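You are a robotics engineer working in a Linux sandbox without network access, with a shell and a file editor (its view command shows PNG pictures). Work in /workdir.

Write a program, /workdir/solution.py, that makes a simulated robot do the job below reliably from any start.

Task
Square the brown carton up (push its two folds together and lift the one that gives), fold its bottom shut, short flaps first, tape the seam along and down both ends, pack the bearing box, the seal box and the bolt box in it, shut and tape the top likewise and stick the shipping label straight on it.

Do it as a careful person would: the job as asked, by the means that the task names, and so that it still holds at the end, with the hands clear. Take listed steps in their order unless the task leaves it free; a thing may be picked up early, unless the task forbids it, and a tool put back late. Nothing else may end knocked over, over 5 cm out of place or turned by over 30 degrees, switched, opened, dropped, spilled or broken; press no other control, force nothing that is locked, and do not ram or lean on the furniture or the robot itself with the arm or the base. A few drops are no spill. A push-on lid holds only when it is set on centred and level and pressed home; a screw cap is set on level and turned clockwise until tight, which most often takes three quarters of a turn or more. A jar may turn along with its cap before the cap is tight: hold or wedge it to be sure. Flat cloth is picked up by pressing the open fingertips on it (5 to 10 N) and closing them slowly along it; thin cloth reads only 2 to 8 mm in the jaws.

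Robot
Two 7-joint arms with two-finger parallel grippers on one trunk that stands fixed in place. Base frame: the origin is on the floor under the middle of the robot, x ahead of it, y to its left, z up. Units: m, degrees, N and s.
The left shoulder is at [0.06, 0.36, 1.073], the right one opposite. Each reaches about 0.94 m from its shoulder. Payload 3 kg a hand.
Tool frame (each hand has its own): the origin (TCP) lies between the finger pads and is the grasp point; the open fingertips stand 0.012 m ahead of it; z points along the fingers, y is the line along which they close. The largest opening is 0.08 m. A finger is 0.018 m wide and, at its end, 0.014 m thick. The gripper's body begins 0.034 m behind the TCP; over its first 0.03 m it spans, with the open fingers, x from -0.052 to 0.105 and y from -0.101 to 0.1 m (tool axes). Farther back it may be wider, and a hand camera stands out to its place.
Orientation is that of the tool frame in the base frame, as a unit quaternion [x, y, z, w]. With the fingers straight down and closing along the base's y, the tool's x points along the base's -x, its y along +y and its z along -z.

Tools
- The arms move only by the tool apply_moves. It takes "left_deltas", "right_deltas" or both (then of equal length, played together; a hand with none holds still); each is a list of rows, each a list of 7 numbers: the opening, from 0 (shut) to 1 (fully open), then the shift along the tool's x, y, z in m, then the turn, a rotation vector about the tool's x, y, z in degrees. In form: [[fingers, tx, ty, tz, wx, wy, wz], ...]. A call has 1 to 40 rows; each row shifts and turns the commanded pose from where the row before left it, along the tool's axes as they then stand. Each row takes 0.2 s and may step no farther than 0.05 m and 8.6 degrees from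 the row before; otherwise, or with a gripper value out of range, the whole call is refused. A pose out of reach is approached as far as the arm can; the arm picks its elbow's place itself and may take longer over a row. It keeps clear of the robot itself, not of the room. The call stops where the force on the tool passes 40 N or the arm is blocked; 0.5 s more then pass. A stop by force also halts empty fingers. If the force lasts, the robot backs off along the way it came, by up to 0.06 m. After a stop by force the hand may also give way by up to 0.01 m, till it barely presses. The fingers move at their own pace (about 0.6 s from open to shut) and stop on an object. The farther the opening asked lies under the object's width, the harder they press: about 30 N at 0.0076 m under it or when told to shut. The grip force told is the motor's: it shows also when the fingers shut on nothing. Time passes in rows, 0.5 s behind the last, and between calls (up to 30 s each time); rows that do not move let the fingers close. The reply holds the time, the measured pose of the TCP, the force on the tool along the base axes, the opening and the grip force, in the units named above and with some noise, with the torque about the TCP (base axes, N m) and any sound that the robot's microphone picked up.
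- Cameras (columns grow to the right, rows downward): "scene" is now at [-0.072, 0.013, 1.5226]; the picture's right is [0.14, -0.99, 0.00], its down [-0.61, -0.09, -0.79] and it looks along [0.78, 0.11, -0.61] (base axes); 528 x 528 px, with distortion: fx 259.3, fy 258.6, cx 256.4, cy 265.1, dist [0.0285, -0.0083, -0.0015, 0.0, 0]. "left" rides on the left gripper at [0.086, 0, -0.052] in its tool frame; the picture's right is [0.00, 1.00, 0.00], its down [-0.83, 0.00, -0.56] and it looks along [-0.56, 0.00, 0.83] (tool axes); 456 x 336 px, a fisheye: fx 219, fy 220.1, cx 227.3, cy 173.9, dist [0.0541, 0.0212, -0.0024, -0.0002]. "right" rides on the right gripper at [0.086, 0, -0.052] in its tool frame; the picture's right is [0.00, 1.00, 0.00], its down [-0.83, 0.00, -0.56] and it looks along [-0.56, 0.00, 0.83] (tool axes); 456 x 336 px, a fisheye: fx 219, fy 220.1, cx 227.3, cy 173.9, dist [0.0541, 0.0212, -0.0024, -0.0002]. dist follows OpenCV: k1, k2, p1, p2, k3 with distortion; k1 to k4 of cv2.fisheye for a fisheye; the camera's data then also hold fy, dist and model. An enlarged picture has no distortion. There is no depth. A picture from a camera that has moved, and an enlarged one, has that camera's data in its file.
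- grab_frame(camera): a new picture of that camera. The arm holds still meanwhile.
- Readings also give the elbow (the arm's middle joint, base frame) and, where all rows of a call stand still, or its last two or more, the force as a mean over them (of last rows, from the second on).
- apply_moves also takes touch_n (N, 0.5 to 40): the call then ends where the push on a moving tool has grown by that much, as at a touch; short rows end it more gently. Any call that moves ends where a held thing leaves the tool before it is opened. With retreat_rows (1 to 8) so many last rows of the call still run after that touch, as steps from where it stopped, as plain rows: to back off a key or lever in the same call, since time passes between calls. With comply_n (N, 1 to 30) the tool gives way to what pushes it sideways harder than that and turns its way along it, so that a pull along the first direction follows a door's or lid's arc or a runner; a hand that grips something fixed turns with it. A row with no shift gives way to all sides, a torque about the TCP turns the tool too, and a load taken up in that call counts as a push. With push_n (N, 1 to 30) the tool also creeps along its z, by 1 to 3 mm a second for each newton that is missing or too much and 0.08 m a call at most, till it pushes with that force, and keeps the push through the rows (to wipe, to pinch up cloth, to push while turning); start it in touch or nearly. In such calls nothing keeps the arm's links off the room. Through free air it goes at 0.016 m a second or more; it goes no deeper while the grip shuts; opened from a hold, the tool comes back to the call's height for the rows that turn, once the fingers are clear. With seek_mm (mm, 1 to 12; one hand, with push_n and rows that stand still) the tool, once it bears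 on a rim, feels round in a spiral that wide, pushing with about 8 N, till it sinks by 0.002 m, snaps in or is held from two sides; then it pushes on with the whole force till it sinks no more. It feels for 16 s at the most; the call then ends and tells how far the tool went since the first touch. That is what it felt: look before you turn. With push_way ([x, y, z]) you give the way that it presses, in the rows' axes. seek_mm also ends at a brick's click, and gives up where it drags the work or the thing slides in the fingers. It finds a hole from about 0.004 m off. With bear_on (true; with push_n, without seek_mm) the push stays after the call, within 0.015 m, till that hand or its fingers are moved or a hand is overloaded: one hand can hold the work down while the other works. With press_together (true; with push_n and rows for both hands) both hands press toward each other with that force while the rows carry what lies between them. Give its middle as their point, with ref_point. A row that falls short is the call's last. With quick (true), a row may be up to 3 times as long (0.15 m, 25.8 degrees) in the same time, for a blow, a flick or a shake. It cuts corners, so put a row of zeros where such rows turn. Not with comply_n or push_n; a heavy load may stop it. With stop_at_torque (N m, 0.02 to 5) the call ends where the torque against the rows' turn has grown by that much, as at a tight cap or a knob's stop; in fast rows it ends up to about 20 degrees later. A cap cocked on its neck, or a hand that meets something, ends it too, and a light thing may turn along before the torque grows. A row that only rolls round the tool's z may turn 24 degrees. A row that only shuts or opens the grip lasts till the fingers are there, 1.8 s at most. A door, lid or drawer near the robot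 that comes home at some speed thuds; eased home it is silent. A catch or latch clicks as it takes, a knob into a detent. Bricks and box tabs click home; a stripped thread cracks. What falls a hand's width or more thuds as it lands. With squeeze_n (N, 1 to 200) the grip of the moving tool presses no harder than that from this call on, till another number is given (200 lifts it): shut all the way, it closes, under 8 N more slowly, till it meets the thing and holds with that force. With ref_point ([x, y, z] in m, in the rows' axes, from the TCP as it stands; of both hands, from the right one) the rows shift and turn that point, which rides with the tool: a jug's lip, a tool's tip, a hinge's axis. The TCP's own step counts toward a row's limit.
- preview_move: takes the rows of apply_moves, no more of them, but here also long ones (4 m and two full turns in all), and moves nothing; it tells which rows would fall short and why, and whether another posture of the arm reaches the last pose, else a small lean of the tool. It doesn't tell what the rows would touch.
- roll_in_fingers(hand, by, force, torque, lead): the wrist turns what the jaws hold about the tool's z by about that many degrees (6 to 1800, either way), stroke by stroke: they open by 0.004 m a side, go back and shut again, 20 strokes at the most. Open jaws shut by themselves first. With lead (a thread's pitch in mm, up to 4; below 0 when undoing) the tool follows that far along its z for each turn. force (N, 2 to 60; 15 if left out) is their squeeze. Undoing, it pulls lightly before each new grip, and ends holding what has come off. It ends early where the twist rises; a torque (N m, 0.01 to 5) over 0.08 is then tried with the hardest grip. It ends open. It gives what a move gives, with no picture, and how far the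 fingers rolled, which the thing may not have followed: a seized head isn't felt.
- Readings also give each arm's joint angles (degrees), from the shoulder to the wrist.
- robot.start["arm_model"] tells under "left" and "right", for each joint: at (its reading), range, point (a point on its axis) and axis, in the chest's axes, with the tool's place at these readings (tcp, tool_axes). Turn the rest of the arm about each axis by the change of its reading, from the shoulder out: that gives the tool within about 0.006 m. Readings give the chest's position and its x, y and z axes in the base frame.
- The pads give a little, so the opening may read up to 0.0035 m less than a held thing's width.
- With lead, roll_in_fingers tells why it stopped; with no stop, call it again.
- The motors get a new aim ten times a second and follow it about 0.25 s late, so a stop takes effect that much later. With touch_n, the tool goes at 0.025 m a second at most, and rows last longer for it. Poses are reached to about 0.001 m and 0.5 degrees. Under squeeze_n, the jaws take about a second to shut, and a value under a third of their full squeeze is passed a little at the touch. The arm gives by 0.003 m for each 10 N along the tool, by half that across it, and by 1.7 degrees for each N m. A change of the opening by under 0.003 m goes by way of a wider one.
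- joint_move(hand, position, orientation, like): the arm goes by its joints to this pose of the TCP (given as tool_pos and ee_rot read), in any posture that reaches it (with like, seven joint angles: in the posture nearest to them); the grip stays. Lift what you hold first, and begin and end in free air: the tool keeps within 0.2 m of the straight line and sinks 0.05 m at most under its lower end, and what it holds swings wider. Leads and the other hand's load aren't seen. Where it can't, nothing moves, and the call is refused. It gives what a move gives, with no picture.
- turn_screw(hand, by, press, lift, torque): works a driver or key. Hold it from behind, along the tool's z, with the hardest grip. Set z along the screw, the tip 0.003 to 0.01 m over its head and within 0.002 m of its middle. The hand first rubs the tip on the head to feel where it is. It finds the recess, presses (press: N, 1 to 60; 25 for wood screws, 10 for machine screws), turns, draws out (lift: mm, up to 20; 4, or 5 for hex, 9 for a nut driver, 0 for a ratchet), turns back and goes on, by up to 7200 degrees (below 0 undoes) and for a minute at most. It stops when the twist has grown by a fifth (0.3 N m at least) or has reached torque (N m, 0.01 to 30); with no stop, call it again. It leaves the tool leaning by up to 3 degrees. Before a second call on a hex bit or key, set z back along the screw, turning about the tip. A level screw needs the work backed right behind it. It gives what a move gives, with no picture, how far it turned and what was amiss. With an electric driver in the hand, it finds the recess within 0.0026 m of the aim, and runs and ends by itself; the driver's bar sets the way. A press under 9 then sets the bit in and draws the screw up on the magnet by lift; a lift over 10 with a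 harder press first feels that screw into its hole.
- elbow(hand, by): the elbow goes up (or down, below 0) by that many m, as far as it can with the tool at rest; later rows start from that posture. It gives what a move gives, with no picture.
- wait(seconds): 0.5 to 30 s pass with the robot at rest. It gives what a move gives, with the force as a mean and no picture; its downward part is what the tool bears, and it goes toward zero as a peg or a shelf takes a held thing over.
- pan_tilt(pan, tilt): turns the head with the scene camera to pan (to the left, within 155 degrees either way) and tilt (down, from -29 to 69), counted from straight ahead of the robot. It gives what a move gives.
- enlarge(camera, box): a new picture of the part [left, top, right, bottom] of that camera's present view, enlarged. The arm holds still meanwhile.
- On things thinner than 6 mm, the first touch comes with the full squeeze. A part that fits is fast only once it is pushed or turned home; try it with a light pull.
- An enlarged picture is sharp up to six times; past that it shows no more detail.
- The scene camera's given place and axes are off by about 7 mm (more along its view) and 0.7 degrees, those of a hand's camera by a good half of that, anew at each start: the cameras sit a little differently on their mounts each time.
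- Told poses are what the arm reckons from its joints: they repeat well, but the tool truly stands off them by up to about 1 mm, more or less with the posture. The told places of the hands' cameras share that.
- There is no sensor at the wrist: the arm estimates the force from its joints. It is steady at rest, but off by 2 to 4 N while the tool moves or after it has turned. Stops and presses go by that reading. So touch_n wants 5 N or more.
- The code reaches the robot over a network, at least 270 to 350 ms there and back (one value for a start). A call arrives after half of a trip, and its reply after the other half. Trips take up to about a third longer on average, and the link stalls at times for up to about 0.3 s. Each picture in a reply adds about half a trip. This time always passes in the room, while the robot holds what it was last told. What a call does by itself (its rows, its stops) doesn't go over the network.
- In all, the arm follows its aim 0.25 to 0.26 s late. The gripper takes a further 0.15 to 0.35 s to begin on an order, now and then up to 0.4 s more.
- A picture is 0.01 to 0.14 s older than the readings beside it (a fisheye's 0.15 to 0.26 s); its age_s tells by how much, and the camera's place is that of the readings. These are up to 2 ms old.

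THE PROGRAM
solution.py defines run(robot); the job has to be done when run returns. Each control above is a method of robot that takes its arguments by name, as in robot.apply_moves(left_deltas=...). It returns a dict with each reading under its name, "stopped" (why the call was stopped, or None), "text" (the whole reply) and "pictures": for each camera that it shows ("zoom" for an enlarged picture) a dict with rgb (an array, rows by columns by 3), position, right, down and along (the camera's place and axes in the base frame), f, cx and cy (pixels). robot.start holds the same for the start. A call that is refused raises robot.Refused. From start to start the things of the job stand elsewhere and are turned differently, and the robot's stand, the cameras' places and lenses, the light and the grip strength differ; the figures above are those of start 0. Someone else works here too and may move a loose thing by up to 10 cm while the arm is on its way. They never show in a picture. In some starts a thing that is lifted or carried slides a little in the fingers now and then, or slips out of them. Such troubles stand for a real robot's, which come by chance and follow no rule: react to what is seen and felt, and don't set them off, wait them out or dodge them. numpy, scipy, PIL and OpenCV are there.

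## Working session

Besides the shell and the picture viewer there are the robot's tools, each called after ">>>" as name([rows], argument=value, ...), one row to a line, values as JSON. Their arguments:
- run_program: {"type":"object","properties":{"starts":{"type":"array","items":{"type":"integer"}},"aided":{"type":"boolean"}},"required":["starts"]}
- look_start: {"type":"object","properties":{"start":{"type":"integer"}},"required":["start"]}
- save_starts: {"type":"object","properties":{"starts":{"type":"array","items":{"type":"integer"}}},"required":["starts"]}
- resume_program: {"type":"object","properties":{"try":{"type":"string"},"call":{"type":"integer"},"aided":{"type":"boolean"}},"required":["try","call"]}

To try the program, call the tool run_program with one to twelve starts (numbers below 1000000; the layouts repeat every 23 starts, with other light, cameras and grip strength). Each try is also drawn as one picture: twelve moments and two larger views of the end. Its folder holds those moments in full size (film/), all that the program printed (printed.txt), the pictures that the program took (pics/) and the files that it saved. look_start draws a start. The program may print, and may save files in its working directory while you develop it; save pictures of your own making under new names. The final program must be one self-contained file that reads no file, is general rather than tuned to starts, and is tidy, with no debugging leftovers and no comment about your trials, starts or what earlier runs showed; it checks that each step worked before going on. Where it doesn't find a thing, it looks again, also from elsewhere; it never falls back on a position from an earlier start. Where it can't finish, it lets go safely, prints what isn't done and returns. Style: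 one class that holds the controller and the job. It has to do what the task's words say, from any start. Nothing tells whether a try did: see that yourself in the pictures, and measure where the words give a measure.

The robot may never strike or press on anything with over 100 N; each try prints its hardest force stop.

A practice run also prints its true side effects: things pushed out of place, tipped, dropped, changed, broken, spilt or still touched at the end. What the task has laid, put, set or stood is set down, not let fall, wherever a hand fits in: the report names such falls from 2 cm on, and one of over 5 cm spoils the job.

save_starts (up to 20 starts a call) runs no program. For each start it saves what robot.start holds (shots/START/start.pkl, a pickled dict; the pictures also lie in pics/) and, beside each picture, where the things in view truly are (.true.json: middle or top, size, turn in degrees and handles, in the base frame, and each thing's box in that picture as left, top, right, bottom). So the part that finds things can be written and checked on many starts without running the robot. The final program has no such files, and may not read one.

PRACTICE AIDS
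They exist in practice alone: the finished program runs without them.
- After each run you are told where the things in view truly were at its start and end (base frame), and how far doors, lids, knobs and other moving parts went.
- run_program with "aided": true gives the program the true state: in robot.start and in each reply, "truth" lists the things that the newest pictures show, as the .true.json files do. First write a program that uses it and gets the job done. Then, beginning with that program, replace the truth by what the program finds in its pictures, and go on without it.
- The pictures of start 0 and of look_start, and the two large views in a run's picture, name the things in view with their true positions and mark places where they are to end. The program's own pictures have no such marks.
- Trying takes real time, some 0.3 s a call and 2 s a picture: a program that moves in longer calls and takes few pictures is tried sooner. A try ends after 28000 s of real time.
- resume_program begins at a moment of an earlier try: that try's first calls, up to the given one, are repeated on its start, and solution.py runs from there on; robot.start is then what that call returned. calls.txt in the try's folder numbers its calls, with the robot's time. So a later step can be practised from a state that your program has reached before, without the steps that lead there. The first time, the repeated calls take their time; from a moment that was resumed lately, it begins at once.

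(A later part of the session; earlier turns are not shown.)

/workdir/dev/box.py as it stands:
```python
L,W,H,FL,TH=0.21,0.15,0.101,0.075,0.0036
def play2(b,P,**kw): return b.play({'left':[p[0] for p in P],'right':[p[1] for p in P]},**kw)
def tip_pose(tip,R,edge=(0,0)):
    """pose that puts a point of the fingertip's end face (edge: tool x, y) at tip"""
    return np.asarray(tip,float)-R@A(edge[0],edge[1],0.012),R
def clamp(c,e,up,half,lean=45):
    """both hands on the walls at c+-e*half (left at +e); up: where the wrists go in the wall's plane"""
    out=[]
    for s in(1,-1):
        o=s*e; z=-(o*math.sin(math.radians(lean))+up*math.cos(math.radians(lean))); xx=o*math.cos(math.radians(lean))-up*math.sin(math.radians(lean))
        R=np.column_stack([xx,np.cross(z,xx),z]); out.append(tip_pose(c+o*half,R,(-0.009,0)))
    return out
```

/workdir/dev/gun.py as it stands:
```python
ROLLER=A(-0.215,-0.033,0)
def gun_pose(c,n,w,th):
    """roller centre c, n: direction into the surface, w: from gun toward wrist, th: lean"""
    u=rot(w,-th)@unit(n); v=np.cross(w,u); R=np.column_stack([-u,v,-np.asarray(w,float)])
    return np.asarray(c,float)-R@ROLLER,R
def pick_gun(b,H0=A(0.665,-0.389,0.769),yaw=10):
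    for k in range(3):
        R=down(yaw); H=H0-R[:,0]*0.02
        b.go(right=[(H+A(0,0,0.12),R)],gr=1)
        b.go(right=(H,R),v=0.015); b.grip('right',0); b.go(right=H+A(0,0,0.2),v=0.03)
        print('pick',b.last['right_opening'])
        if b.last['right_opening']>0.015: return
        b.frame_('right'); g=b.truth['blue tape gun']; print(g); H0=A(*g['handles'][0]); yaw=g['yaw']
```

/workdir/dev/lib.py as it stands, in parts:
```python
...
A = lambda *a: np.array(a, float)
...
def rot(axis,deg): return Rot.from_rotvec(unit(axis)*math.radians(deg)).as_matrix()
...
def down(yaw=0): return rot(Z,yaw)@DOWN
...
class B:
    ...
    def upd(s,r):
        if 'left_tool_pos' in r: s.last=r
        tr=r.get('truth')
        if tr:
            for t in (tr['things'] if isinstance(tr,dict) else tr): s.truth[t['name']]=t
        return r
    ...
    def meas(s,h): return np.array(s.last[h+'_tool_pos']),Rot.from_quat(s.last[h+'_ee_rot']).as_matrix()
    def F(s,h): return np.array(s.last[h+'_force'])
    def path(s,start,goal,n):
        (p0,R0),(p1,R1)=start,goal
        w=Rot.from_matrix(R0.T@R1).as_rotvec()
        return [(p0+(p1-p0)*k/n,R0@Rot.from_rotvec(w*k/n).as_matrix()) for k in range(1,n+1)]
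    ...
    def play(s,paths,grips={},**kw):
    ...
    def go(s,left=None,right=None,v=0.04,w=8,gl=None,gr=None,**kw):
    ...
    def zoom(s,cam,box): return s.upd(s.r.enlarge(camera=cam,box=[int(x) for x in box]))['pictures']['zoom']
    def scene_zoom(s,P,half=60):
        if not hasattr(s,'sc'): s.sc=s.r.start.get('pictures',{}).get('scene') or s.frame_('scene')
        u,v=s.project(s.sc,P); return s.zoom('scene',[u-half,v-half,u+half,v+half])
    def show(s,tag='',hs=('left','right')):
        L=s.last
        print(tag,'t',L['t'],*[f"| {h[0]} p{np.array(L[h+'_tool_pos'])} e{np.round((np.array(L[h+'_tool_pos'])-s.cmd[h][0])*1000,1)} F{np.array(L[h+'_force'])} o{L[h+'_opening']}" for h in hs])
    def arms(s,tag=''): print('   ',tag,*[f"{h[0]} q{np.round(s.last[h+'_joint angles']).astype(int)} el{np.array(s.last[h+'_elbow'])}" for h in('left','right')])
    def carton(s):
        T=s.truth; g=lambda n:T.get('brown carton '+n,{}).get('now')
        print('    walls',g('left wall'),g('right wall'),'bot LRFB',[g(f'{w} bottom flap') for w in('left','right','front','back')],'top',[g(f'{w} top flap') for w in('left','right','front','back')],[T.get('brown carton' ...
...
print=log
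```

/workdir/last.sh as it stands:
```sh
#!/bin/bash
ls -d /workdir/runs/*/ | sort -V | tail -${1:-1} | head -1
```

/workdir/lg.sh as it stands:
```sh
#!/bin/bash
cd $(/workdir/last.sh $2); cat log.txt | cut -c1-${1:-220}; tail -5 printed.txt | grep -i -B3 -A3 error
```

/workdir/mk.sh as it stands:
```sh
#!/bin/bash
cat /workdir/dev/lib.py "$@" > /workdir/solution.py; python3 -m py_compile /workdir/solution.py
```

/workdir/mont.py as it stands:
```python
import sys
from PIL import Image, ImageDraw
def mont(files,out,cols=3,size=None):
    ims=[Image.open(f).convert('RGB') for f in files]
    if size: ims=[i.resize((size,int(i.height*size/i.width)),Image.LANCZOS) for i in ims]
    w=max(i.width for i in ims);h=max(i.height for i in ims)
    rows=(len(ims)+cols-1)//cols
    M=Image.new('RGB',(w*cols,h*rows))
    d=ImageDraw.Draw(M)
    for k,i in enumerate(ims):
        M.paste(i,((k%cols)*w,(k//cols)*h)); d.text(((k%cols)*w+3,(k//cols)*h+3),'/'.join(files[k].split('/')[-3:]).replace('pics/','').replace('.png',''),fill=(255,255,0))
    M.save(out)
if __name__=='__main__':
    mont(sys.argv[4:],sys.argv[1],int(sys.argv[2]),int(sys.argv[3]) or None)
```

View /tmp/m.png

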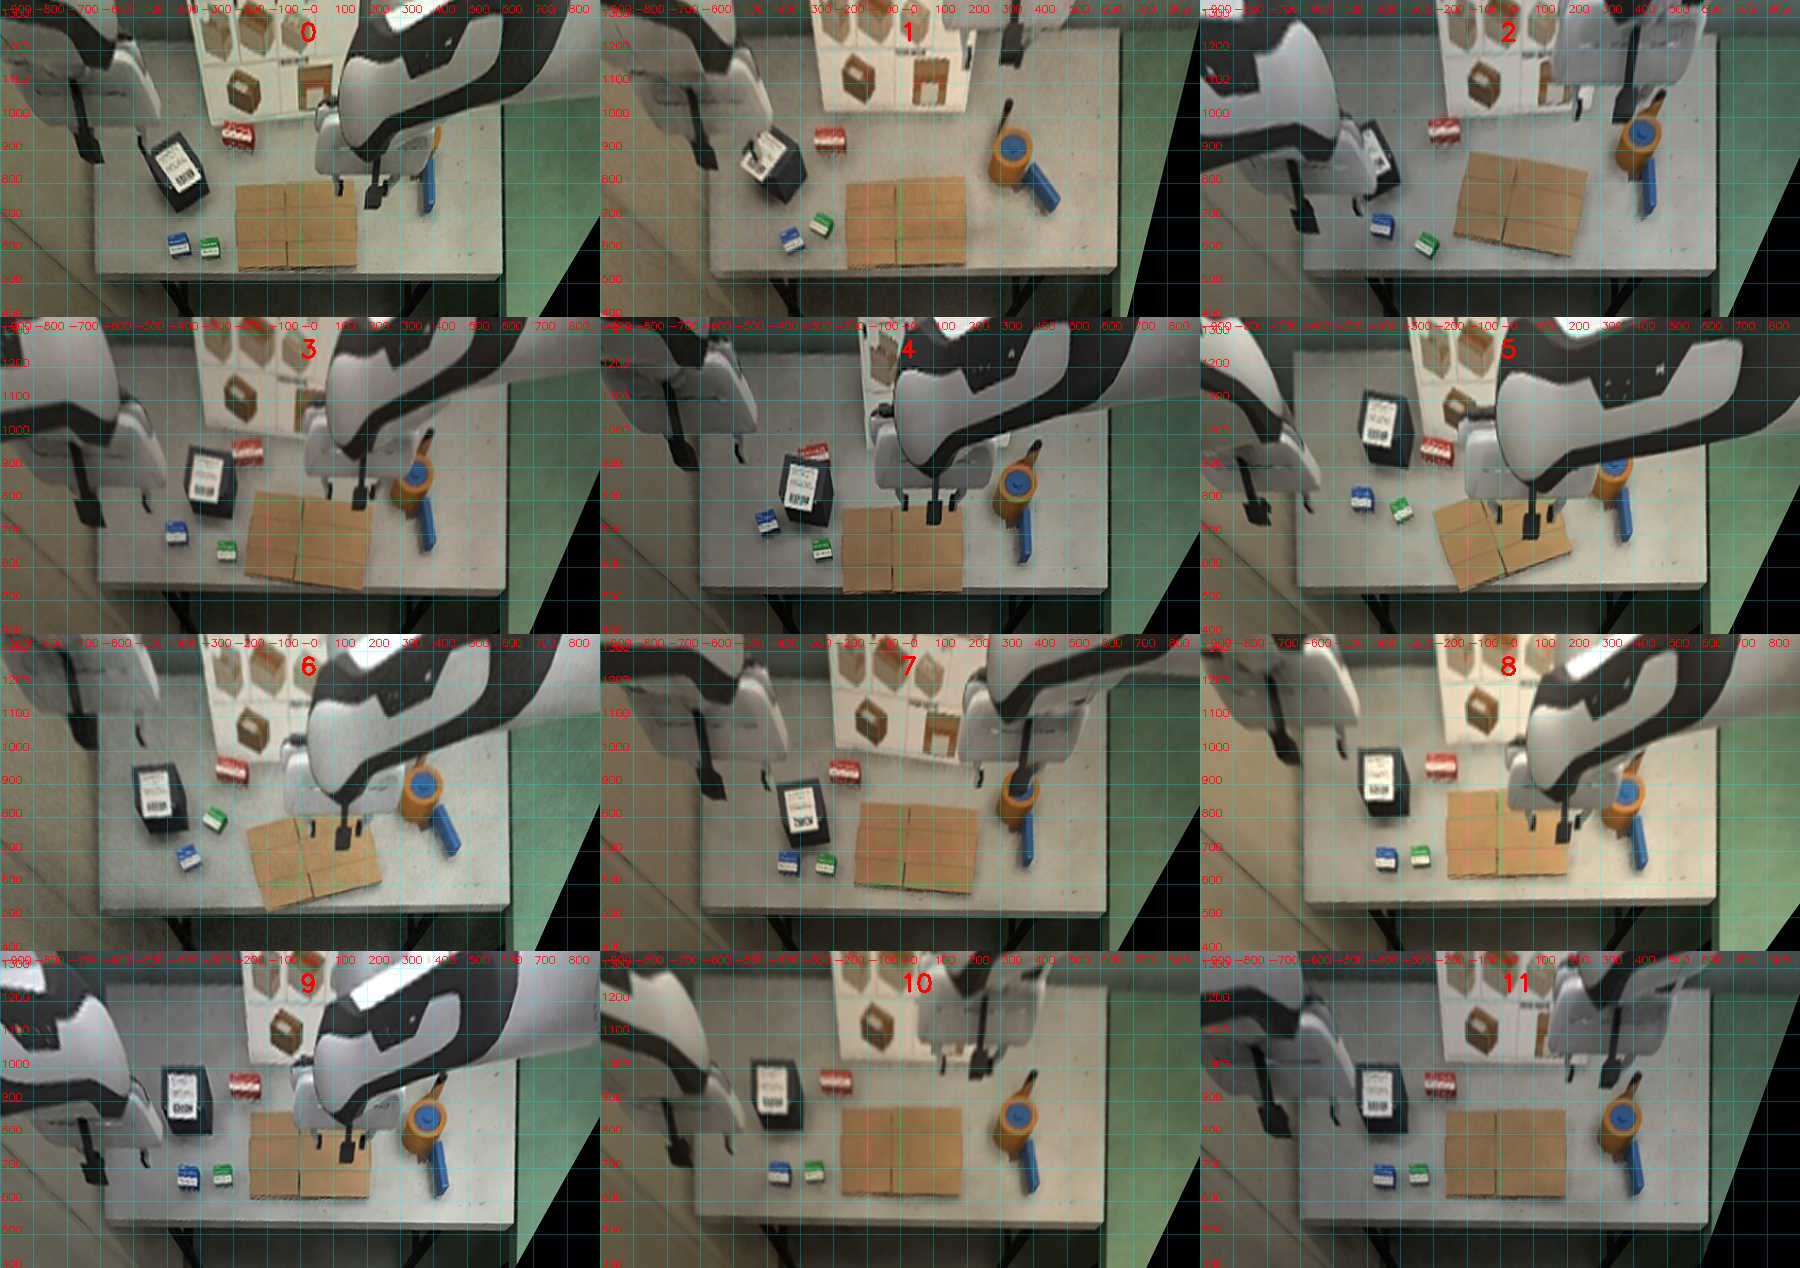

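```bash
cd /workdir
cat > /tmp/t.py <<'E'
import sys; sys.path.insert(0,'/workdir/dev')
from lib import *; from kin import *
from builtins import print
exec(open('/workdir/dev/box.py').read())
def mn(arm,q,P,wo=0.3,lam=1e-4,k0=0,qr=None,its=4):
    q=np.array(q,float)
    for p,R in P:
        for i in range(its):
            a,B_,Pt,Ax=arm.fk(q,True)
            e=np.r_[p-a,wo*Rot.from_matrix(R@B_.T).as_rotvec()]
            J=np.vstack([np.cross(Ax,a-Pt).T,wo*Ax.T]); Ji=J.T@np.linalg.inv(J@J.T+lam*np.eye(6))
            d=Ji@e
            if k0: d+=(np.eye(7)-Ji@J)@np.radians(qr-q)*k0
            q+=np.degrees(d)
    return q
c=A(0.73,0.012,0.8186); hl=L/2+TH
G=clamp(c+A(0,0,0.12),Y,rot(Y,-45)@Z,hl+0.03); G2=clamp(c+A(0,0,0.005),Y,rot(Y,-45)@Z,hl+0.02)
for h,q0,g,g2 in(('left',[-6,21,23,103,-10,58,-70],G[0],G2[0]),('right',[3,21,15,101,-6,58,-70],G[1],G2[1])):
    arm=ARM[h]; s=arm.fk(q0); P=B.path(None,s,g,8)
    for k0 in(0,0.01,0.03):
        q=mn(arm,q0,P,k0=k0,qr=np.array(q0)); print(h,k0,np.round(q),arm.fk(q,True)[2][3])
print(np.round(mn(ARM['right'],[-44,59,70,116,34,-5,-153],B.path(None,G[1],G2[1],6))),'true -40 77 66 111 24 -11 -158')
print(np.round(mn(ARM['left'],[-20,32,37,110,92,23,-187],B.path(None,G[0],G2[0],6))),'true -16 47 34 103 102 22 -205')
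E
python3 /tmp/t.py
```

```text
left 0 [ -48.   60.   70.  119.   20.   -4. -142.] [0.3094 0.5218 1.2081]
left 0.01 [ -48.   60.   69.  119.   15.   -4. -137.] [0.3094 0.5246 1.2049]
left 0.03 [ -49.   61.   68.  119.    5.   -5. -129.] [0.3093 0.5288 1.1996]
right 0 [ -44.   59.   70.  116.   36.   -5. -154.] [ 0.3191 -0.4999  1.2143]
right 0.01 [ -44.   59.   70.  117.   29.   -5. -149.] [ 0.3191 -0.5033  1.211 ]
right 0.03 [ -45.   60.   69.  118.   18.   -6. -139.] [ 0.319  -0.5084  1.2057]
[ -40.   77.   67.  111.   27.  -11. -161.] true -40 77 66 111 24 -11 -158
[ -17.   48.   35.  103.  101.   22. -205.] true -16 47 34 103 102 22 -205
```

```bash
cd /workdir
cat >> dev/box.py <<'E'
def flap_pose(hinge,o,f,r,lean,side,gap=0.0):
    """shut fingers on a flap (hinge middle, o: outward, f: fold angle); closing axis in the sweep plane, camera toward side"""
    fr=math.radians(f); d=-o*math.sin(fr)+Z*math.cos(fr); n=o*math.cos(fr)+Z*math.sin(fr)
    z=-(o*math.sin(math.radians(lean))+Z*math.cos(math.radians(lean))); R=np.column_stack([side,np.cross(z,side),z])
    return tip_pose(hinge+d*r+n*(TH+gap+0.014*abs(R[:,1]@n)),R)
E
cat > dev/e10.py <<'E'
def run(robot):
    b=B(robot); c=A(0.658,-0.039,0.866); hz=c+Z*0.0465
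    def both(f,r,lean,gap=0): return [flap_pose(hz+s*Y*L/2,s*Y,f,r,lean,-X,gap) for s in(1,-1)]
    def go2(P,**kw): b.go(left=P[0],right=P[1],**kw)
    P=both(0,0.05,40,0.02); go2([(p+Z*0.1,R) for p,R in P],gl=0,gr=0); go2(P); b.arms()
    for top in(90,105,120):
        play2(b,[both(f,np.interp(f,[60,110],[0.05,0.036]),40) for f in np.linspace(0,top,25)]); b.show(top); b.carton(); b.scene_zoom(c+Z*0.04,70)
        play2(b,[both(f,np.interp(f,[60,110],[0.05,0.036]),40) for f in np.linspace(top,0,15)]); b.carton()
    b.upd(robot.wait(seconds=10)); b.carton()
    go2([(p+Z*0.1,R) for p,R in P]); b.scene_zoom(c+Z*0.04,70); b.arms()
E
./mk.sh dev/box.py dev/e10.py
```

```text
(no output)
```

>>> resume_program(try="020_start9", call=33, aided=true)

```text
start 9: the program ran to its end; ended at 144 s after 15 calls; force stops 0; side effects: none; picture: runs/022_start9/film.png
truly, at the start (base frame, m): bearing box middle [0.65, 0.34, 0.752], turned -93.0 degrees; brown carton inside top [0.685, 0.06, 0.818], turned -90.0 degrees; seal box middle [0.66, 0.24, 0.75], turned -86.0 degrees; bolt box middle [0.91, 0.175, 0.757], turned -93.0 degrees; shipping label middle [0.815, 0.335, 0.815], turned -90.0 degrees; brown carton back bottom flap middle [0.641, -0.09, 0.751], turned to 0.0 degrees (shut 90.0, open 0.0); brown carton right bottom flap middle [0.645, -0.12, 0.744], turned to -0.0 degrees (shut 90.0, open 0.0); brown carton front bottom flap middle [0.641, 0.06, 0.742], turned to 0.0 degrees (shut 90.0, open 0.0); brown carton left bottom flap middle [0.645, 0.09, 0.748], turned to 0.0 degrees (shut 90.0, open 0.0); brown carton back wall middle [0.73, -0.09, 0.751], turned to 178.0 degrees (shut 90.0, open 0.0); brown carton left wall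 middle [0.73, 0.09, 0.748], turned to 2.0 degrees (shut 90.0, open 0.0); brown carton back top flap middle [0.819, -0.09, 0.751], turned to 0.0 degrees (shut 90.0, open 0.0); brown carton front top flap middle [0.819, 0.06, 0.742], turned to 0.0 degrees (shut 90.0, open 0.0); brown carton left top flap middle [0.815, 0.09, 0.748], turned to 0.0 degrees (shut 90.0, open 0.0); blue tape gun middle [0.754, -0.356, 0.769], turned 10.0 degrees
truly, at the end (base frame, m): brown carton middle [0.581, -0.037, 0.866], turned -91.0 degrees; bearing box middle [0.65, 0.34, 0.752], turned -93.0 degrees; brown carton inside top [0.658, -0.038, 0.911], turned -91.0 degrees; seal box middle [0.66, 0.24, 0.75], turned -86.0 degrees; bolt box middle [0.91, 0.175, 0.757], turned -93.0 degrees; shipping label middle [0.815, 0.335, 0.815], turned -90.0 degrees; brown carton left bottom flap middle [0.659, 0.037, 0.933], turned to 58.8 degrees (shut 90.0, open 0.0); brown carton right bottom flap middle [0.657, -0.112, 0.933], turned to 59.1 degrees (shut 90.0, open 0.0); brown carton front bottom flap middle [0.582, -0.037, 0.955], turned to 1.5 degrees (shut 90.0, open 0.0); brown carton back bottom flap middle [0.735, -0.038, 0.955], turned to 0.0 degrees (shut 90.0, open 0.0); brown carton left wall middle [0.66, 0.069, 0.866], turned to 90.0 degrees (shut 90.0, open 0.0); brown carton right wall middle [0.657, -0.144, 0.866], turned to 90.0 degrees (shut 90.0, open 0.0); brown carton back wall middle [0.735, -0.038, 0.866], turned to 90.0 degrees (shut 90.0, open 0.0); brown carton right top flap middle [0.657, -0.144, 0.782], turned to 0.0 degrees (shut 90.0, open 0.0); brown carton left top flap middle [0.66, 0.069, 0.782], turned to 0.0 degrees (shut 90.0, open 0.0); brown carton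 front top flap middle [0.582, -0.037, 0.778], turned to 1.1 degrees (shut 90.0, open 0.0)
truly, parts that move: brown carton back bottom flap turns from 90 (shut) to 0 (open) degrees: 0 at the start, 0 to 0 on the way, 0 at the end; brown carton right bottom flap turns from 90 (shut) to 0 (open) degrees: -0 at the start, -0 to 110.6 on the way, 59.1 at the end; brown carton front bottom flap turns from 90 (shut) to 0 (open) degrees: 0 at the start, 0 to 2 on the way, 1.5 at the end; brown carton left bottom flap turns from 90 (shut) to 0 (open) degrees: 0 at the start, 0 to 108.8 on the way, 58.8 at the end; brown carton back wall turns from 90 (shut) to 0 (open) degrees: 178 at the start, 88.6 to 178 on the way, 90 at the end; brown carton left wall turns from 90 (shut) to 0 (open) degrees: 2 at the start, 2 to 91.4 on the way, 90 at the end; brown carton back top flap turns from 90 (shut) to 0 (open) degrees: 0 at the start, 0 to 2.5 on the way, 1.6 at the end; brown carton front top flap turns from 90 (shut) to 0 (open) degrees: 0 at the start, 0 to 1.5 on the way, 1.1 at the end
```

```bash
cd /workdir; ./lg.sh 260; python3 mont.py /tmp/m.png 4 450 $(ls $(./last.sh)pics/*zoom.png | tail -4)
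```

```text
     l q[-19  25  38 112  36  42 -11] el[0.2601 0.3749 1.3309] r q[-21  21  32 114  40  49 -19] el[ 0.2439 -0.3849  1.3419]
90 t 105.5 | l p[0.6571 0.0302 0.9397] e[-0.9 -1.9  5.4] F[ 2.8 -1.  11.1] o0.0 | r p[ 0.6583 -0.1075  0.9392] e[0.3 2.6 4.9] F[-3.3  4.6 10.6] o0.0
    walls 89.9 89.9 bot LRFB [79.0, 78.8, 1.5, 0.0] top [0.0, 0.0, 1.3, 1.6] [[0.581, -0.037, 0.866], -90.0, 90]
    walls 89.9 89.9 bot LRFB [42.2, 41.8, 1.4, 0.0] top [0.0, 0.0, 1.1, 1.6] [[0.581, -0.037, 0.866], -90.0, 90]
105 t 116.5 | l p[0.6571 0.0303 0.9291] e[-0.9 -3.4  2.5] F[ 0.6 -3.9  5.1] o0.0 | r p[ 0.6576 -0.1084  0.9299] e[-0.4  3.3  3.3] F[-1.7  4.4 11.6] o0.0
    walls 90.0 90.0 bot LRFB [95.3, 94.4, 2.0, 0.0] top [0.0, 0.0, 1.5, 1.6] [[0.58, -0.037, 0.866], -90.0, 90]
    walls 90.0 90.0 bot LRFB [50.5, 49.9, 1.5, 0.0] top [0.0, 0.0, 1.0, 1.6] [[0.581, -0.037, 0.866], -91.0, 90]
120 t 126.8 | l p[0.6574 0.0323 0.921 ] e[-0.6 -1.9  2.8] F[ 2.9 -1.5  4.7] o0.0 | r p[ 0.6582 -0.1104  0.9206] e[0.2 1.8 2.4] F[-2.   1.5  8.1] o0.0
    walls 89.9 89.9 bot LRFB [108.7, 110.6, 1.5, 0.0] top [0.0, 0.0, 1.2, 1.6] [[0.581, -0.037, 0.866], -91.0, 90]
    walls 90.0 90.0 bot LRFB [58.8, 59.1, 1.5, 0.0] top [0.0, 0.0, 1.1, 1.6] [[0.581, -0.037, 0.866], -91.0, 90]
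    walls 90.0 90.0 bot LRFB [58.8, 59.1, 1.5, 0.0] top [0.0, 0.0, 1.1, 1.6] [[0.581, -0.037, 0.866], -91.0, 90]
     l q[-21  17  39 108  36  53  -4] el[0.221  0.3662 1.3569] r q[-23  13  32 110  39  59 -12] el[ 0.2049 -0.3737  1.365 ]
```

View /tmp/m.png

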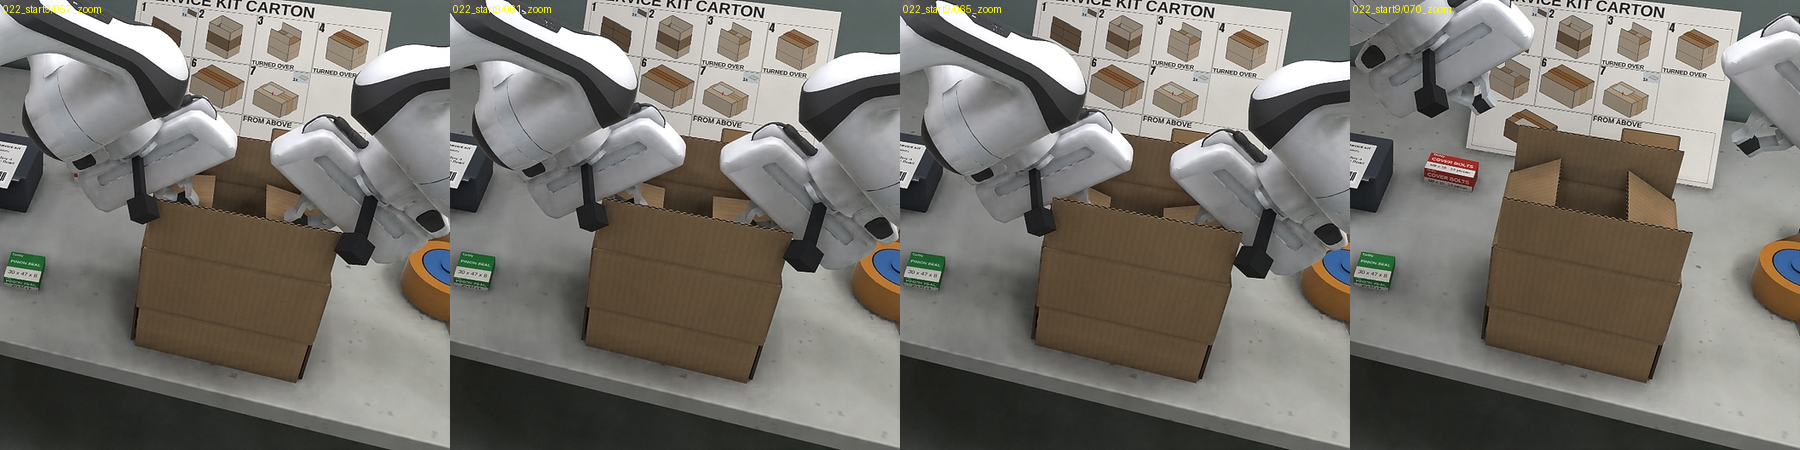

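```bash
cd /workdir
tail -3 runs/022*/calls.txt; cat > dev/e11.py <<'E'
def run(robot):
    b=B(robot); c=A(0.658,-0.038,0.866)
    R=down(-1); P=c+A(-0.045,0,0.05+0.012)
    b.go(left=(P+Z*0.1,R),right=(A(0.62,-0.35,1.05),down(10)),gl=1,gr=1); b.go(left=P+Z*0.04,v=0.02); b.go(left=P-Z*0.005,v=0.006); b.show('held'); b.carton()
    pick_gun(b)
    S=A(0.658-0.0786-0.012,0.02,0.866); t=-Y; n=X
    gp=lambda s,d,th:gun_pose(S+t*s+n*d,n,Z,th)
    b.go(right=[A(0.45,-0.3,0.97),(gp(0,-0.06,0)[0]+Z*0.05,gp(0,0,0)[1]),gp(0,-0.03,0)]); b.arms()
    cur=A(0,-0.03,0)
    def to(s,d,th,k=5,pic=True):
        nonlocal cur
        b.play({'right':[gp(*(cur+(A(s,d,th)-cur)*i/k)) for i in range(1,k+1)]}); cur=A(s,d,th)
        p,R=b.meas('right'); e=p+R@ROLLER-(S+t*s+n*d)
        print((round(s,4),round(d,4),th),'roller err t,n,z',np.round(A(e@t,e@n,e[2])*1000,1),'F',np.round([b.F('right')@t,b.F('right')@n],1),'Tz',b.last['right_torque'][2],b.last['right_opening'],[l for l in b.last['text'].split('\n') if 'sound' in l or 'hear' in l])
        if pic: b.scene_zoom(S+t*(s-0.03)+n*d,30)
    to(0,-0.004,0,pic=False); to(0,0,0,pic=False); to(0,0.004,0,pic=False); to(0,0.007,0)
    to(0.015,0.007,0); to(0.05,0.007,0); to(0.1,0.007,0); to(0.11,-0.02,0); to(0.13,-0.04,0); b.carton()
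E
./mk.sh dev/box.py dev/gun.py dev/e11.py
```

```text
46 142.2 s wait
47 143.7 s apply_moves
48 144.1 s enlarge
```

>>> resume_program(try="022_start9", call=48, aided=true)

```text
start 9: the program ran to its end; ended at 187 s after 24 calls; force stops 0; side effects: pk carton left bottom is still touched; pk carton right bottom is still touched; pk gun is still touched; picture: runs/023_start9/film.png
truly, at the start (base frame, m): bearing box middle [0.65, 0.34, 0.752], turned -93.0 degrees; brown carton inside top [0.685, 0.06, 0.818], turned -90.0 degrees; seal box middle [0.66, 0.24, 0.75], turned -86.0 degrees; bolt box middle [0.91, 0.175, 0.757], turned -93.0 degrees; shipping label middle [0.815, 0.335, 0.815], turned -90.0 degrees; brown carton back bottom flap middle [0.641, -0.09, 0.751], turned to 0.0 degrees (shut 90.0, open 0.0); brown carton right bottom flap middle [0.645, -0.12, 0.744], turned to -0.0 degrees (shut 90.0, open 0.0); brown carton front bottom flap middle [0.641, 0.06, 0.742], turned to 0.0 degrees (shut 90.0, open 0.0); brown carton left bottom flap middle [0.645, 0.09, 0.748], turned to 0.0 degrees (shut 90.0, open 0.0); brown carton back wall middle [0.73, -0.09, 0.751], turned to 178.0 degrees (shut 90.0, open 0.0); brown carton left wall middle [0.73, 0.09, 0.748], turned to 2.0 degrees (shut 90.0, open 0.0); brown carton back top flap middle [0.819, -0.09, 0.751], turned to 0.0 degrees (shut 90.0, open 0.0); brown carton front top flap middle [0.819, 0.06, 0.742], turned to 0.0 degrees (shut 90.0, open 0.0); brown carton left top flap middle [0.815, 0.09, 0.748], turned to 0.0 degrees (shut 90.0, open 0.0); blue tape gun middle [0.754, -0.356, 0.769], turned 10.0 degrees
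truly, at the end (base frame, m): brown carton middle [0.581, -0.036, 0.866], turned -91.0 degrees; bearing box middle [0.65, 0.34, 0.752], turned -93.0 degrees; seal box middle [0.66, 0.24, 0.75], turned -86.0 degrees; bolt box middle [0.91, 0.175, 0.757], turned -93.0 degrees; shipping label middle [0.815, 0.335, 0.815], turned -90.0 degrees; brown carton front bottom flap middle [0.582, -0.036, 0.955], turned to 1.4 degrees (shut 90.0, open 0.0); brown carton right bottom flap middle [0.657, -0.106, 0.911], turned to 93.2 degrees (shut 90.0, open 0.0); brown carton left bottom flap middle [0.659, 0.031, 0.911], turned to 93.0 degrees (shut 90.0, open 0.0); blue tape gun middle [0.366, -0.059, 0.816], turned 0.0 degrees; brown carton back bottom flap middle [0.735, -0.039, 0.955], turned to 0.0 degrees (shut 90.0, open 0.0); brown carton right wall middle [0.657, -0.144, 0.866], turned to 89.7 degrees (shut 90.0, open 0.0); brown carton left wall middle [0.66, 0.07, 0.866], turned to 89.7 degrees (shut 90.0, open 0.0); brown carton back wall middle [0.735, -0.039, 0.866], turned to 90.3 degrees (shut 90.0, open 0.0); brown carton front top flap middle [0.582, -0.036, 0.778], turned to 1.0 degrees (shut 90.0, open 0.0); brown carton left top flap middle [0.66, 0.07, 0.782], turned to 0.0 degrees (shut 90.0, open 0.0); brown carton back top flap middle [0.734, -0.039, 0.778], turned to 1.2 degrees (shut 90.0, open 0.0)
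truly, parts that move: brown carton back bottom flap turns from 90 (shut) to 0 (open) degrees: 0 at the start, 0 to 0 on the way, 0 at the end; brown carton right bottom flap turns from 90 (shut) to 0 (open) degrees: -0 at the start, -0 to 110.6 on the way, 93.2 at the end; brown carton front bottom flap turns from 90 (shut) to 0 (open) degrees: 0 at the start, 0 to 2 on the way, 1.4 at the end; brown carton left bottom flap turns from 90 (shut) to 0 (open) degrees: 0 at the start, 0 to 108.8 on the way, 93 at the end; brown carton back wall turns from 90 (shut) to 0 (open) degrees: 178 at the start, 89.8 to 178 on the way, 90.3 at the end; brown carton left wall turns from 90 (shut) to 0 (open) degrees: 2 at the start, 2 to 90.2 on the way, 89.7 at the end; brown carton back top flap turns from 90 (shut) to 0 (open) degrees: 0 at the start, 0 to 1.6 on the way, 1.2 at the end; brown carton front top flap turns from 90 (shut) to 0 (open) degrees: 0 at the start, 0 to 1.5 on the way, 1 at the end
```

```bash
cd /workdir; ./lg.sh 260; python3 mont.py /tmp/m.png 3 450 $(ls $(./last.sh)pics/*zoom.png | tail -6)
```

```text
held t 150.4 | l p[ 0.6142 -0.0381  0.925 ] e[ 1.2 -0.1  2. ] F[-1.   0.4  5.5] o0.0792 | r p[ 0.6194 -0.3503  1.0503] e[-0.6 -0.3  0.3] F[-0.6  0.9  0.4] o0.08
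    walls 89.7 89.8 bot LRFB [92.1, 92.3, 1.5, 0.0] top [0.0, 0.0, 1.0, 0.7] [[0.582, -0.036, 0.866], -91.0, 90]
pick 0.022
     l q[ 14  35  26  94 -18  55  46] el[0.2871 0.2679 1.2888] r q[  0  20  55 138 -30  34  79] el[ 0.213  -0.2921  1.3541]
(0, -0.004, 0) roller err t,n,z [-1.1 -0.6  0.2] F [1.8 0.2] Tz 0.01 0.022 []
(0, 0, 0) roller err t,n,z [-0.7 -1.5  0.1] F [-0.6 -1.1] Tz 0.03 0.022 []
(0, 0.004, 0) roller err t,n,z [-0.8 -1.  -0.3] F [0.7 0.1] Tz 0.01 0.022 []
(0, 0.007, 0) roller err t,n,z [-0.1 -1.3  0.2] F [ 0.2 -0.1] Tz 0.02 0.022 []
(0.015, 0.007, 0) roller err t,n,z [-0.6 -0.8  0.7] F [-1.9 -0.2] Tz -0.07 0.022 []
(0.05, 0.007, 0) roller err t,n,z [-0.7 -0.8 -0.3] F [-1.3  0.4] Tz 0.03 0.022 []
(0.1, 0.007, 0) roller err t,n,z [-1.  -1.3  0.4] F [-0.4 -0.7] Tz 0.07 0.022 []
(0.11, -0.02, 0) roller err t,n,z [-0.8 -1.7  1.7] F [-0.7  0.5] Tz 0.04 0.022 []
(0.13, -0.04, 0) roller err t,n,z [-0.6 -0.9  1.4] F [-1.6  0.9] Tz -0.08 0.022 []
    walls 89.7 89.7 bot LRFB [93.0, 93.2, 1.4, 0.0] top [0.0, 0.0, 1.0, 0.7] [[0.581, -0.036, 0.866], -91.0, 90]
```

View /tmp/m.png

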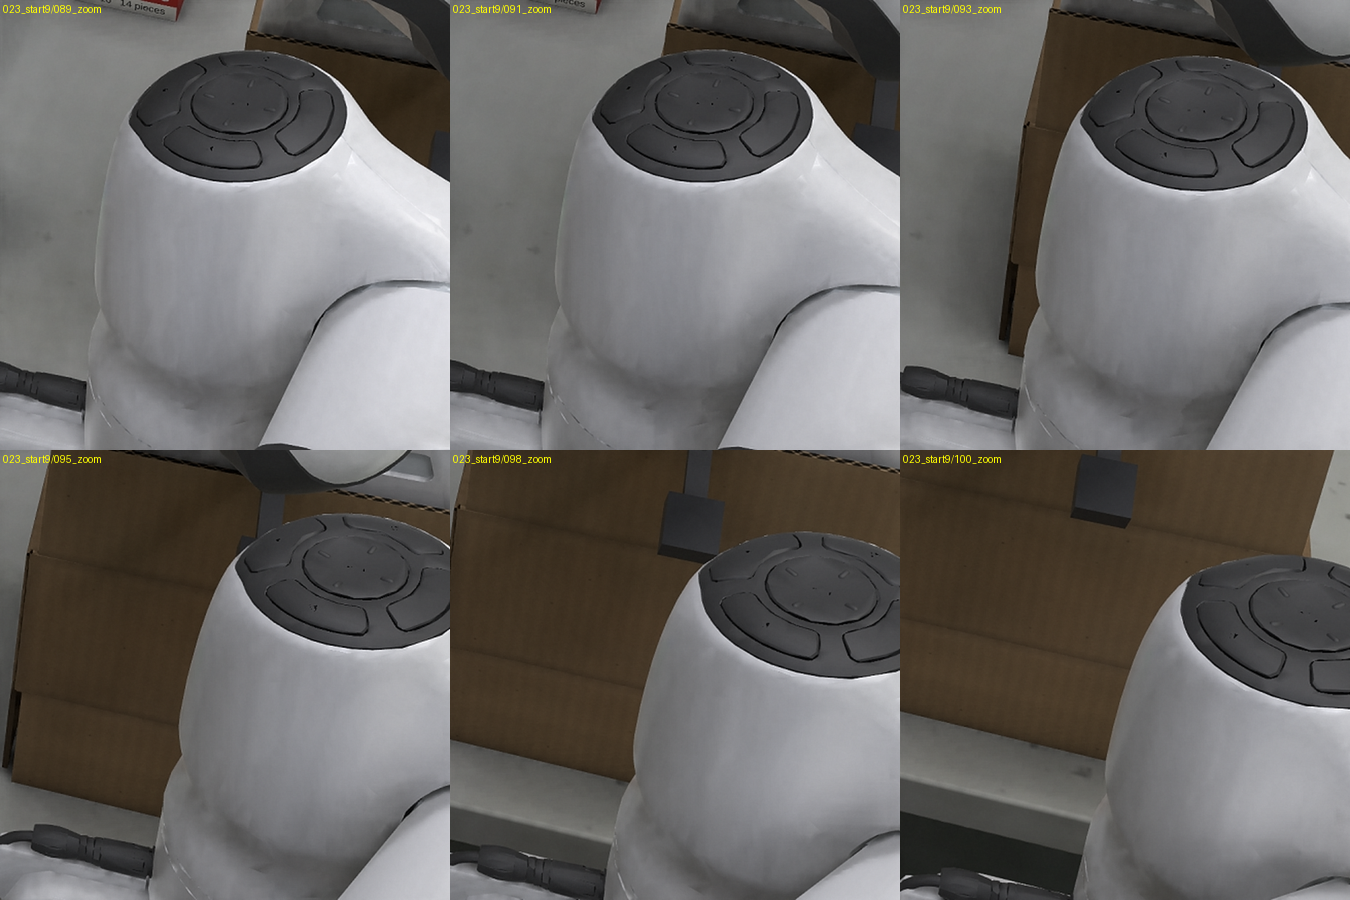

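```bash
cd /workdir
sed -n 48,54p runs/023*/calls.txt; sed -i 's/ROLLER=A(-0.215/ROLLER=A(-0.180/; s/H=H0-R\[:,0\]\*0.02/H=H0-R[:,0]*0.055/; s/print(.pick.,b.last\[.right_opening.\])/b.upd(b.r.wait(seconds=1)); print("pick",b.last["right_opening"],b.last["right_grip_force"],b.F("right"),b.last["right_torque"],b.truth["blue tape gun"])/' dev/gun.py; cat dev/gun.py | tail -8
python3 - <<'E'
s=open('/workdir/dev/e11.py').read()
s=s.replace("    R=down(-1); P","    #R=down(-1); P").replace("    b.go(left=(P+Z*0.1","    #b.go(left=(P+Z*0.1")
s=s.replace("b.scene_zoom(S+t*(s-0.03)+n*d,30)","b.zoom('left',[98,0,358,260])")
s=s.replace("gp(0,-0.03,0)]); b.arms()","gp(0,-0.03,0)]); b.arms(); print(b.truth['blue tape gun'],b.meas('right')[0])")
open('/workdir/dev/e11.py','w').write(s)
E
./mk.sh dev/box.py dev/gun.py dev/e11.py
```

```text
48 144.1 s enlarge
49 146.4 s apply_moves
50 147.9 s apply_moves
51 150.4 s apply_moves
52 152.5 s apply_moves
53 155.0 s apply_moves
54 156.8 s apply_moves
def pick_gun(b,H0=A(0.665,-0.389,0.769),yaw=10):
    for k in range(3):
        R=down(yaw); H=H0-R[:,0]*0.055
        b.go(right=[(H+A(0,0,0.12),R)],gr=1)
        b.go(right=(H,R),v=0.015); b.grip('right',0); b.go(right=H+A(0,0,0.2),v=0.03)
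        b.upd(b.r.wait(seconds=1)); print("pick",b.last["right_opening"],b.last["right_grip_force"],b.F("right"),b.last["right_torque"],b.truth["blue tape gun"])
        if b.last['right_opening']>0.015: return
        b.frame_('right'); g=b.truth['blue tape gun']; print(g); H0=A(*g['handles'][0]); yaw=g['yaw']
```

>>> resume_program(try="023_start9", call=51, aided=true)

```text
start 9: the program crashed; ended at 179 s after 14 calls; force stops 0; side effects: pk carton left bottom is still touched; pk carton right bottom is still touched; pk gun is still touched; picture: runs/024_start9/film.png
truly, at the start (base frame, m): bearing box middle [0.65, 0.34, 0.752], turned -93.0 degrees; brown carton inside top [0.685, 0.06, 0.818], turned -90.0 degrees; seal box middle [0.66, 0.24, 0.75], turned -86.0 degrees; bolt box middle [0.91, 0.175, 0.757], turned -93.0 degrees; shipping label middle [0.815, 0.335, 0.815], turned -90.0 degrees; brown carton back bottom flap middle [0.641, -0.09, 0.751], turned to 0.0 degrees (shut 90.0, open 0.0); brown carton right bottom flap middle [0.645, -0.12, 0.744], turned to -0.0 degrees (shut 90.0, open 0.0); brown carton front bottom flap middle [0.641, 0.06, 0.742], turned to 0.0 degrees (shut 90.0, open 0.0); brown carton left bottom flap middle [0.645, 0.09, 0.748], turned to 0.0 degrees (shut 90.0, open 0.0); brown carton back wall middle [0.73, -0.09, 0.751], turned to 178.0 degrees (shut 90.0, open 0.0); brown carton left wall middle [0.73, 0.09, 0.748], turned to 2.0 degrees (shut 90.0, open 0.0); brown carton back top flap middle [0.819, -0.09, 0.751], turned to 0.0 degrees (shut 90.0, open 0.0); brown carton front top flap middle [0.819, 0.06, 0.742], turned to 0.0 degrees (shut 90.0, open 0.0); brown carton left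 top flap middle [0.815, 0.09, 0.748], turned to 0.0 degrees (shut 90.0, open 0.0); blue tape gun middle [0.754, -0.356, 0.769], turned 10.0 degrees
truly, at the end (base frame, m): brown carton middle [0.585, -0.034, 0.866], turned -92.0 degrees; bearing box middle [0.65, 0.34, 0.752], turned -93.0 degrees; brown carton inside top [0.662, -0.037, 0.911], turned -92.0 degrees; seal box middle [0.66, 0.24, 0.75], turned -86.0 degrees; bolt box middle [0.91, 0.175, 0.757], turned -93.0 degrees; shipping label middle [0.815, 0.335, 0.815], turned -90.0 degrees; brown carton front bottom flap middle [0.586, -0.034, 0.955], turned to 1.4 degrees (shut 90.0, open 0.0); blue tape gun middle [0.432, 0.056, 0.856], turned 0.0 degrees; brown carton right bottom flap middle [0.66, -0.107, 0.912], turned to 92.9 degrees (shut 90.0, open 0.0); brown carton left bottom flap middle [0.664, 0.03, 0.912], turned to 92.7 degrees (shut 90.0, open 0.0); brown carton back bottom flap middle [0.738, -0.043, 0.956], turned to 0.0 degrees (shut 90.0, open 0.0); brown carton right wall middle [0.658, -0.145, 0.867], turned to 88.9 degrees (shut 90.0, open 0.0); brown carton left wall middle [0.666, 0.068, 0.867], turned to 88.9 degrees (shut 90.0, open 0.0); brown carton back wall middle [0.739, -0.043, 0.867], turned to 91.1 degrees (shut 90.0, open 0.0); brown carton front top flap middle [0.586, -0.034, 0.778], turned to -0.4 degrees (shut 90.0, open 0.0); brown carton right top flap middle [0.659, -0.145, 0.782], turned to 0.0 degrees (shut 90.0, open 0.0)
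truly, parts that move: brown carton back bottom flap turns from 90 (shut) to 0 (open) degrees: 0 at the start, 0 to 0 on the way, 0 at the end; brown carton right bottom flap turns from 90 (shut) to 0 (open) degrees: -0 at the start, -0 to 93.4 on the way, 92.9 at the end; brown carton front bottom flap turns from 90 (shut) to 0 (open) degrees: 0 at the start, 0 to 1.5 on the way, 1.4 at the end; brown carton left bottom flap turns from 90 (shut) to 0 (open) degrees: 0 at the start, 0 to 93.2 on the way, 92.7 at the end; brown carton back wall turns from 90 (shut) to 0 (open) degrees: 178 at the start, 90 to 178 on the way, 91.1 at the end; brown carton left wall turns from 90 (shut) to 0 (open) degrees: 2 at the start, 2 to 90 on the way, 88.9 at the end; brown carton back top flap turns from 90 (shut) to 0 (open) degrees: 0 at the start, 0 to 0 on the way, 0 at the end; brown carton front top flap turns from 90 (shut) to 0 (open) degrees: 0 at the start, -0.5 to 1.2 on the way, -0.4 at the end
Traceback (most recent call last):
  File "solution.py", line 147, in run
    to(0.015,0.007,0); to(0.05,0.007,0); to(0.1,0.007,0); to(0.11,-0.02,0); to(0.13,-0.04,0); b.carton()
                       ~~^^^^^^^^^^^^^^
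  File "solution.py", line 142, in to
    b.play({'right':[gp(*(cur+(A(s,d,th)-cur)*i/k)) for i in range(1,k+1)]}); cur=A(s,d,th)
    ~~~~~~^^^^^^^^^^^^^^^^^^^^^^^^^^^^^^^^^^^^^^^^^^^^^^^^^^^^^^^^^^^^^^^^^^
  File "solution.py", line 54, in play
    if 'out of reach' in r['text']: raise RuntimeError('reach '+str(r['left_joint angles'])+str(r['right_joint angles']))
                                    ^^^^^^^^^^^^^^^^^^^^^^^^^^^^^^^^^^^^^^^^^^^^^^^^^^^^^^^^^^^^^^^^^^^^^^^^^^^^^^^^^^^^^
RuntimeError: reach [13.5, 35.1, 26.3, 94.5, -18.4, 54.5, 45.7][45.1, 15.1, 4.7, 133.5, -2.3, 31.5, 51.6]
```

```bash
cd /workdir; ./lg.sh 300; python3 mont.py /tmp/m.png 3 450 $(ls $(./last.sh)pics/*zoom.png | tail -6)
```

```text
pick 0.022 26.6 [-0.7  1.  -1.5] [-0.23, 0.12, -0.09] {'name': 'blue tape gun', 'centre': [0.753, -0.356, 0.968], 'size': [0.307, 0.125, 0.058], 'yaw': 10.0, 'tilt': 1, 'foot_top_z': [0.938, 0.999], 'handles': [[0.664, -0.389, 0.969]]}
     l q[ 14  35  26  94 -18  55  46] el[0.2871 0.2681 1.289 ] r q[  3  22  49 134 -30  35  75] el[ 0.2229 -0.2878  1.347 ]
{'name': 'blue tape gun', 'centre': [0.396, 0.071, 0.857], 'size': [0.307, 0.125, 0.058], 'yaw': 0.0, 'tilt': 11, 'foot_top_z': [0.798, 0.916], 'handles': [[0.304, 0.054, 0.875]]} [0.3583 0.0539 0.8648]
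(0, -0.004, 0) roller err t,n,z [-0.4  0.7 -0.8] F [-0.4  0.1] Tz 0.07 0.022 []
(0, 0, 0) roller err t,n,z [-0.5  1.3 -0.9] F [-1.2 -0.4] Tz 0.05 0.022 []
(0, 0.004, 0) roller err t,n,z [-0.2 -0.1 -1. ] F [-0.1 -5.2] Tz -0.06 0.022 []
(0, 0.007, 0) roller err t,n,z [-0.6 -0.5 -1. ] F [-1.2 -5. ] Tz -0.03 0.022 []
(0.015, 0.007, 0) roller err t,n,z [-0.4  0.6 -0.6] F [-2.2 -3.1] Tz -0.11 0.022 []
   TEXT ['right hand out of reach, approached as far as the arm can: row 1 (row 1: the arm would meet the other arm; short by 0.007 m and 0.0 degrees)']
     l q[ 14  35  26  94 -18  54  46] el[0.2871 0.2681 1.289 ] r q[ 45  15   5 134  -2  32  52] el[ 0.169  -0.241   1.3568]
    ~~~~~~^^^^^^^^^^^^^^^^^^^^^^^^^^^^^^^^^^^^^^^^^^^^^^^^^^^^^^^^^^^^^^^^^^
  File "solution.py", line 54, in play
    if 'out of reach' in r['text']: raise RuntimeError('reach '+str(r['left_joint angles'])+str(r['right_joint angles']))
                                    ^^^^^^^^^^^^^^^^^^^^^^^^^^^^^^^^^^^^^^^^^^^^^^^^^^^^^^^^^^^^^^^^^^^^^^^^^^^^^^^^^^^^^
RuntimeError: reach [13.5, 35.1, 26.3, 94.5, -18.4, 54.5, 45.7][45.1, 15.1, 4.7, 133.5, -2.3, 31.5, 51.6]
```

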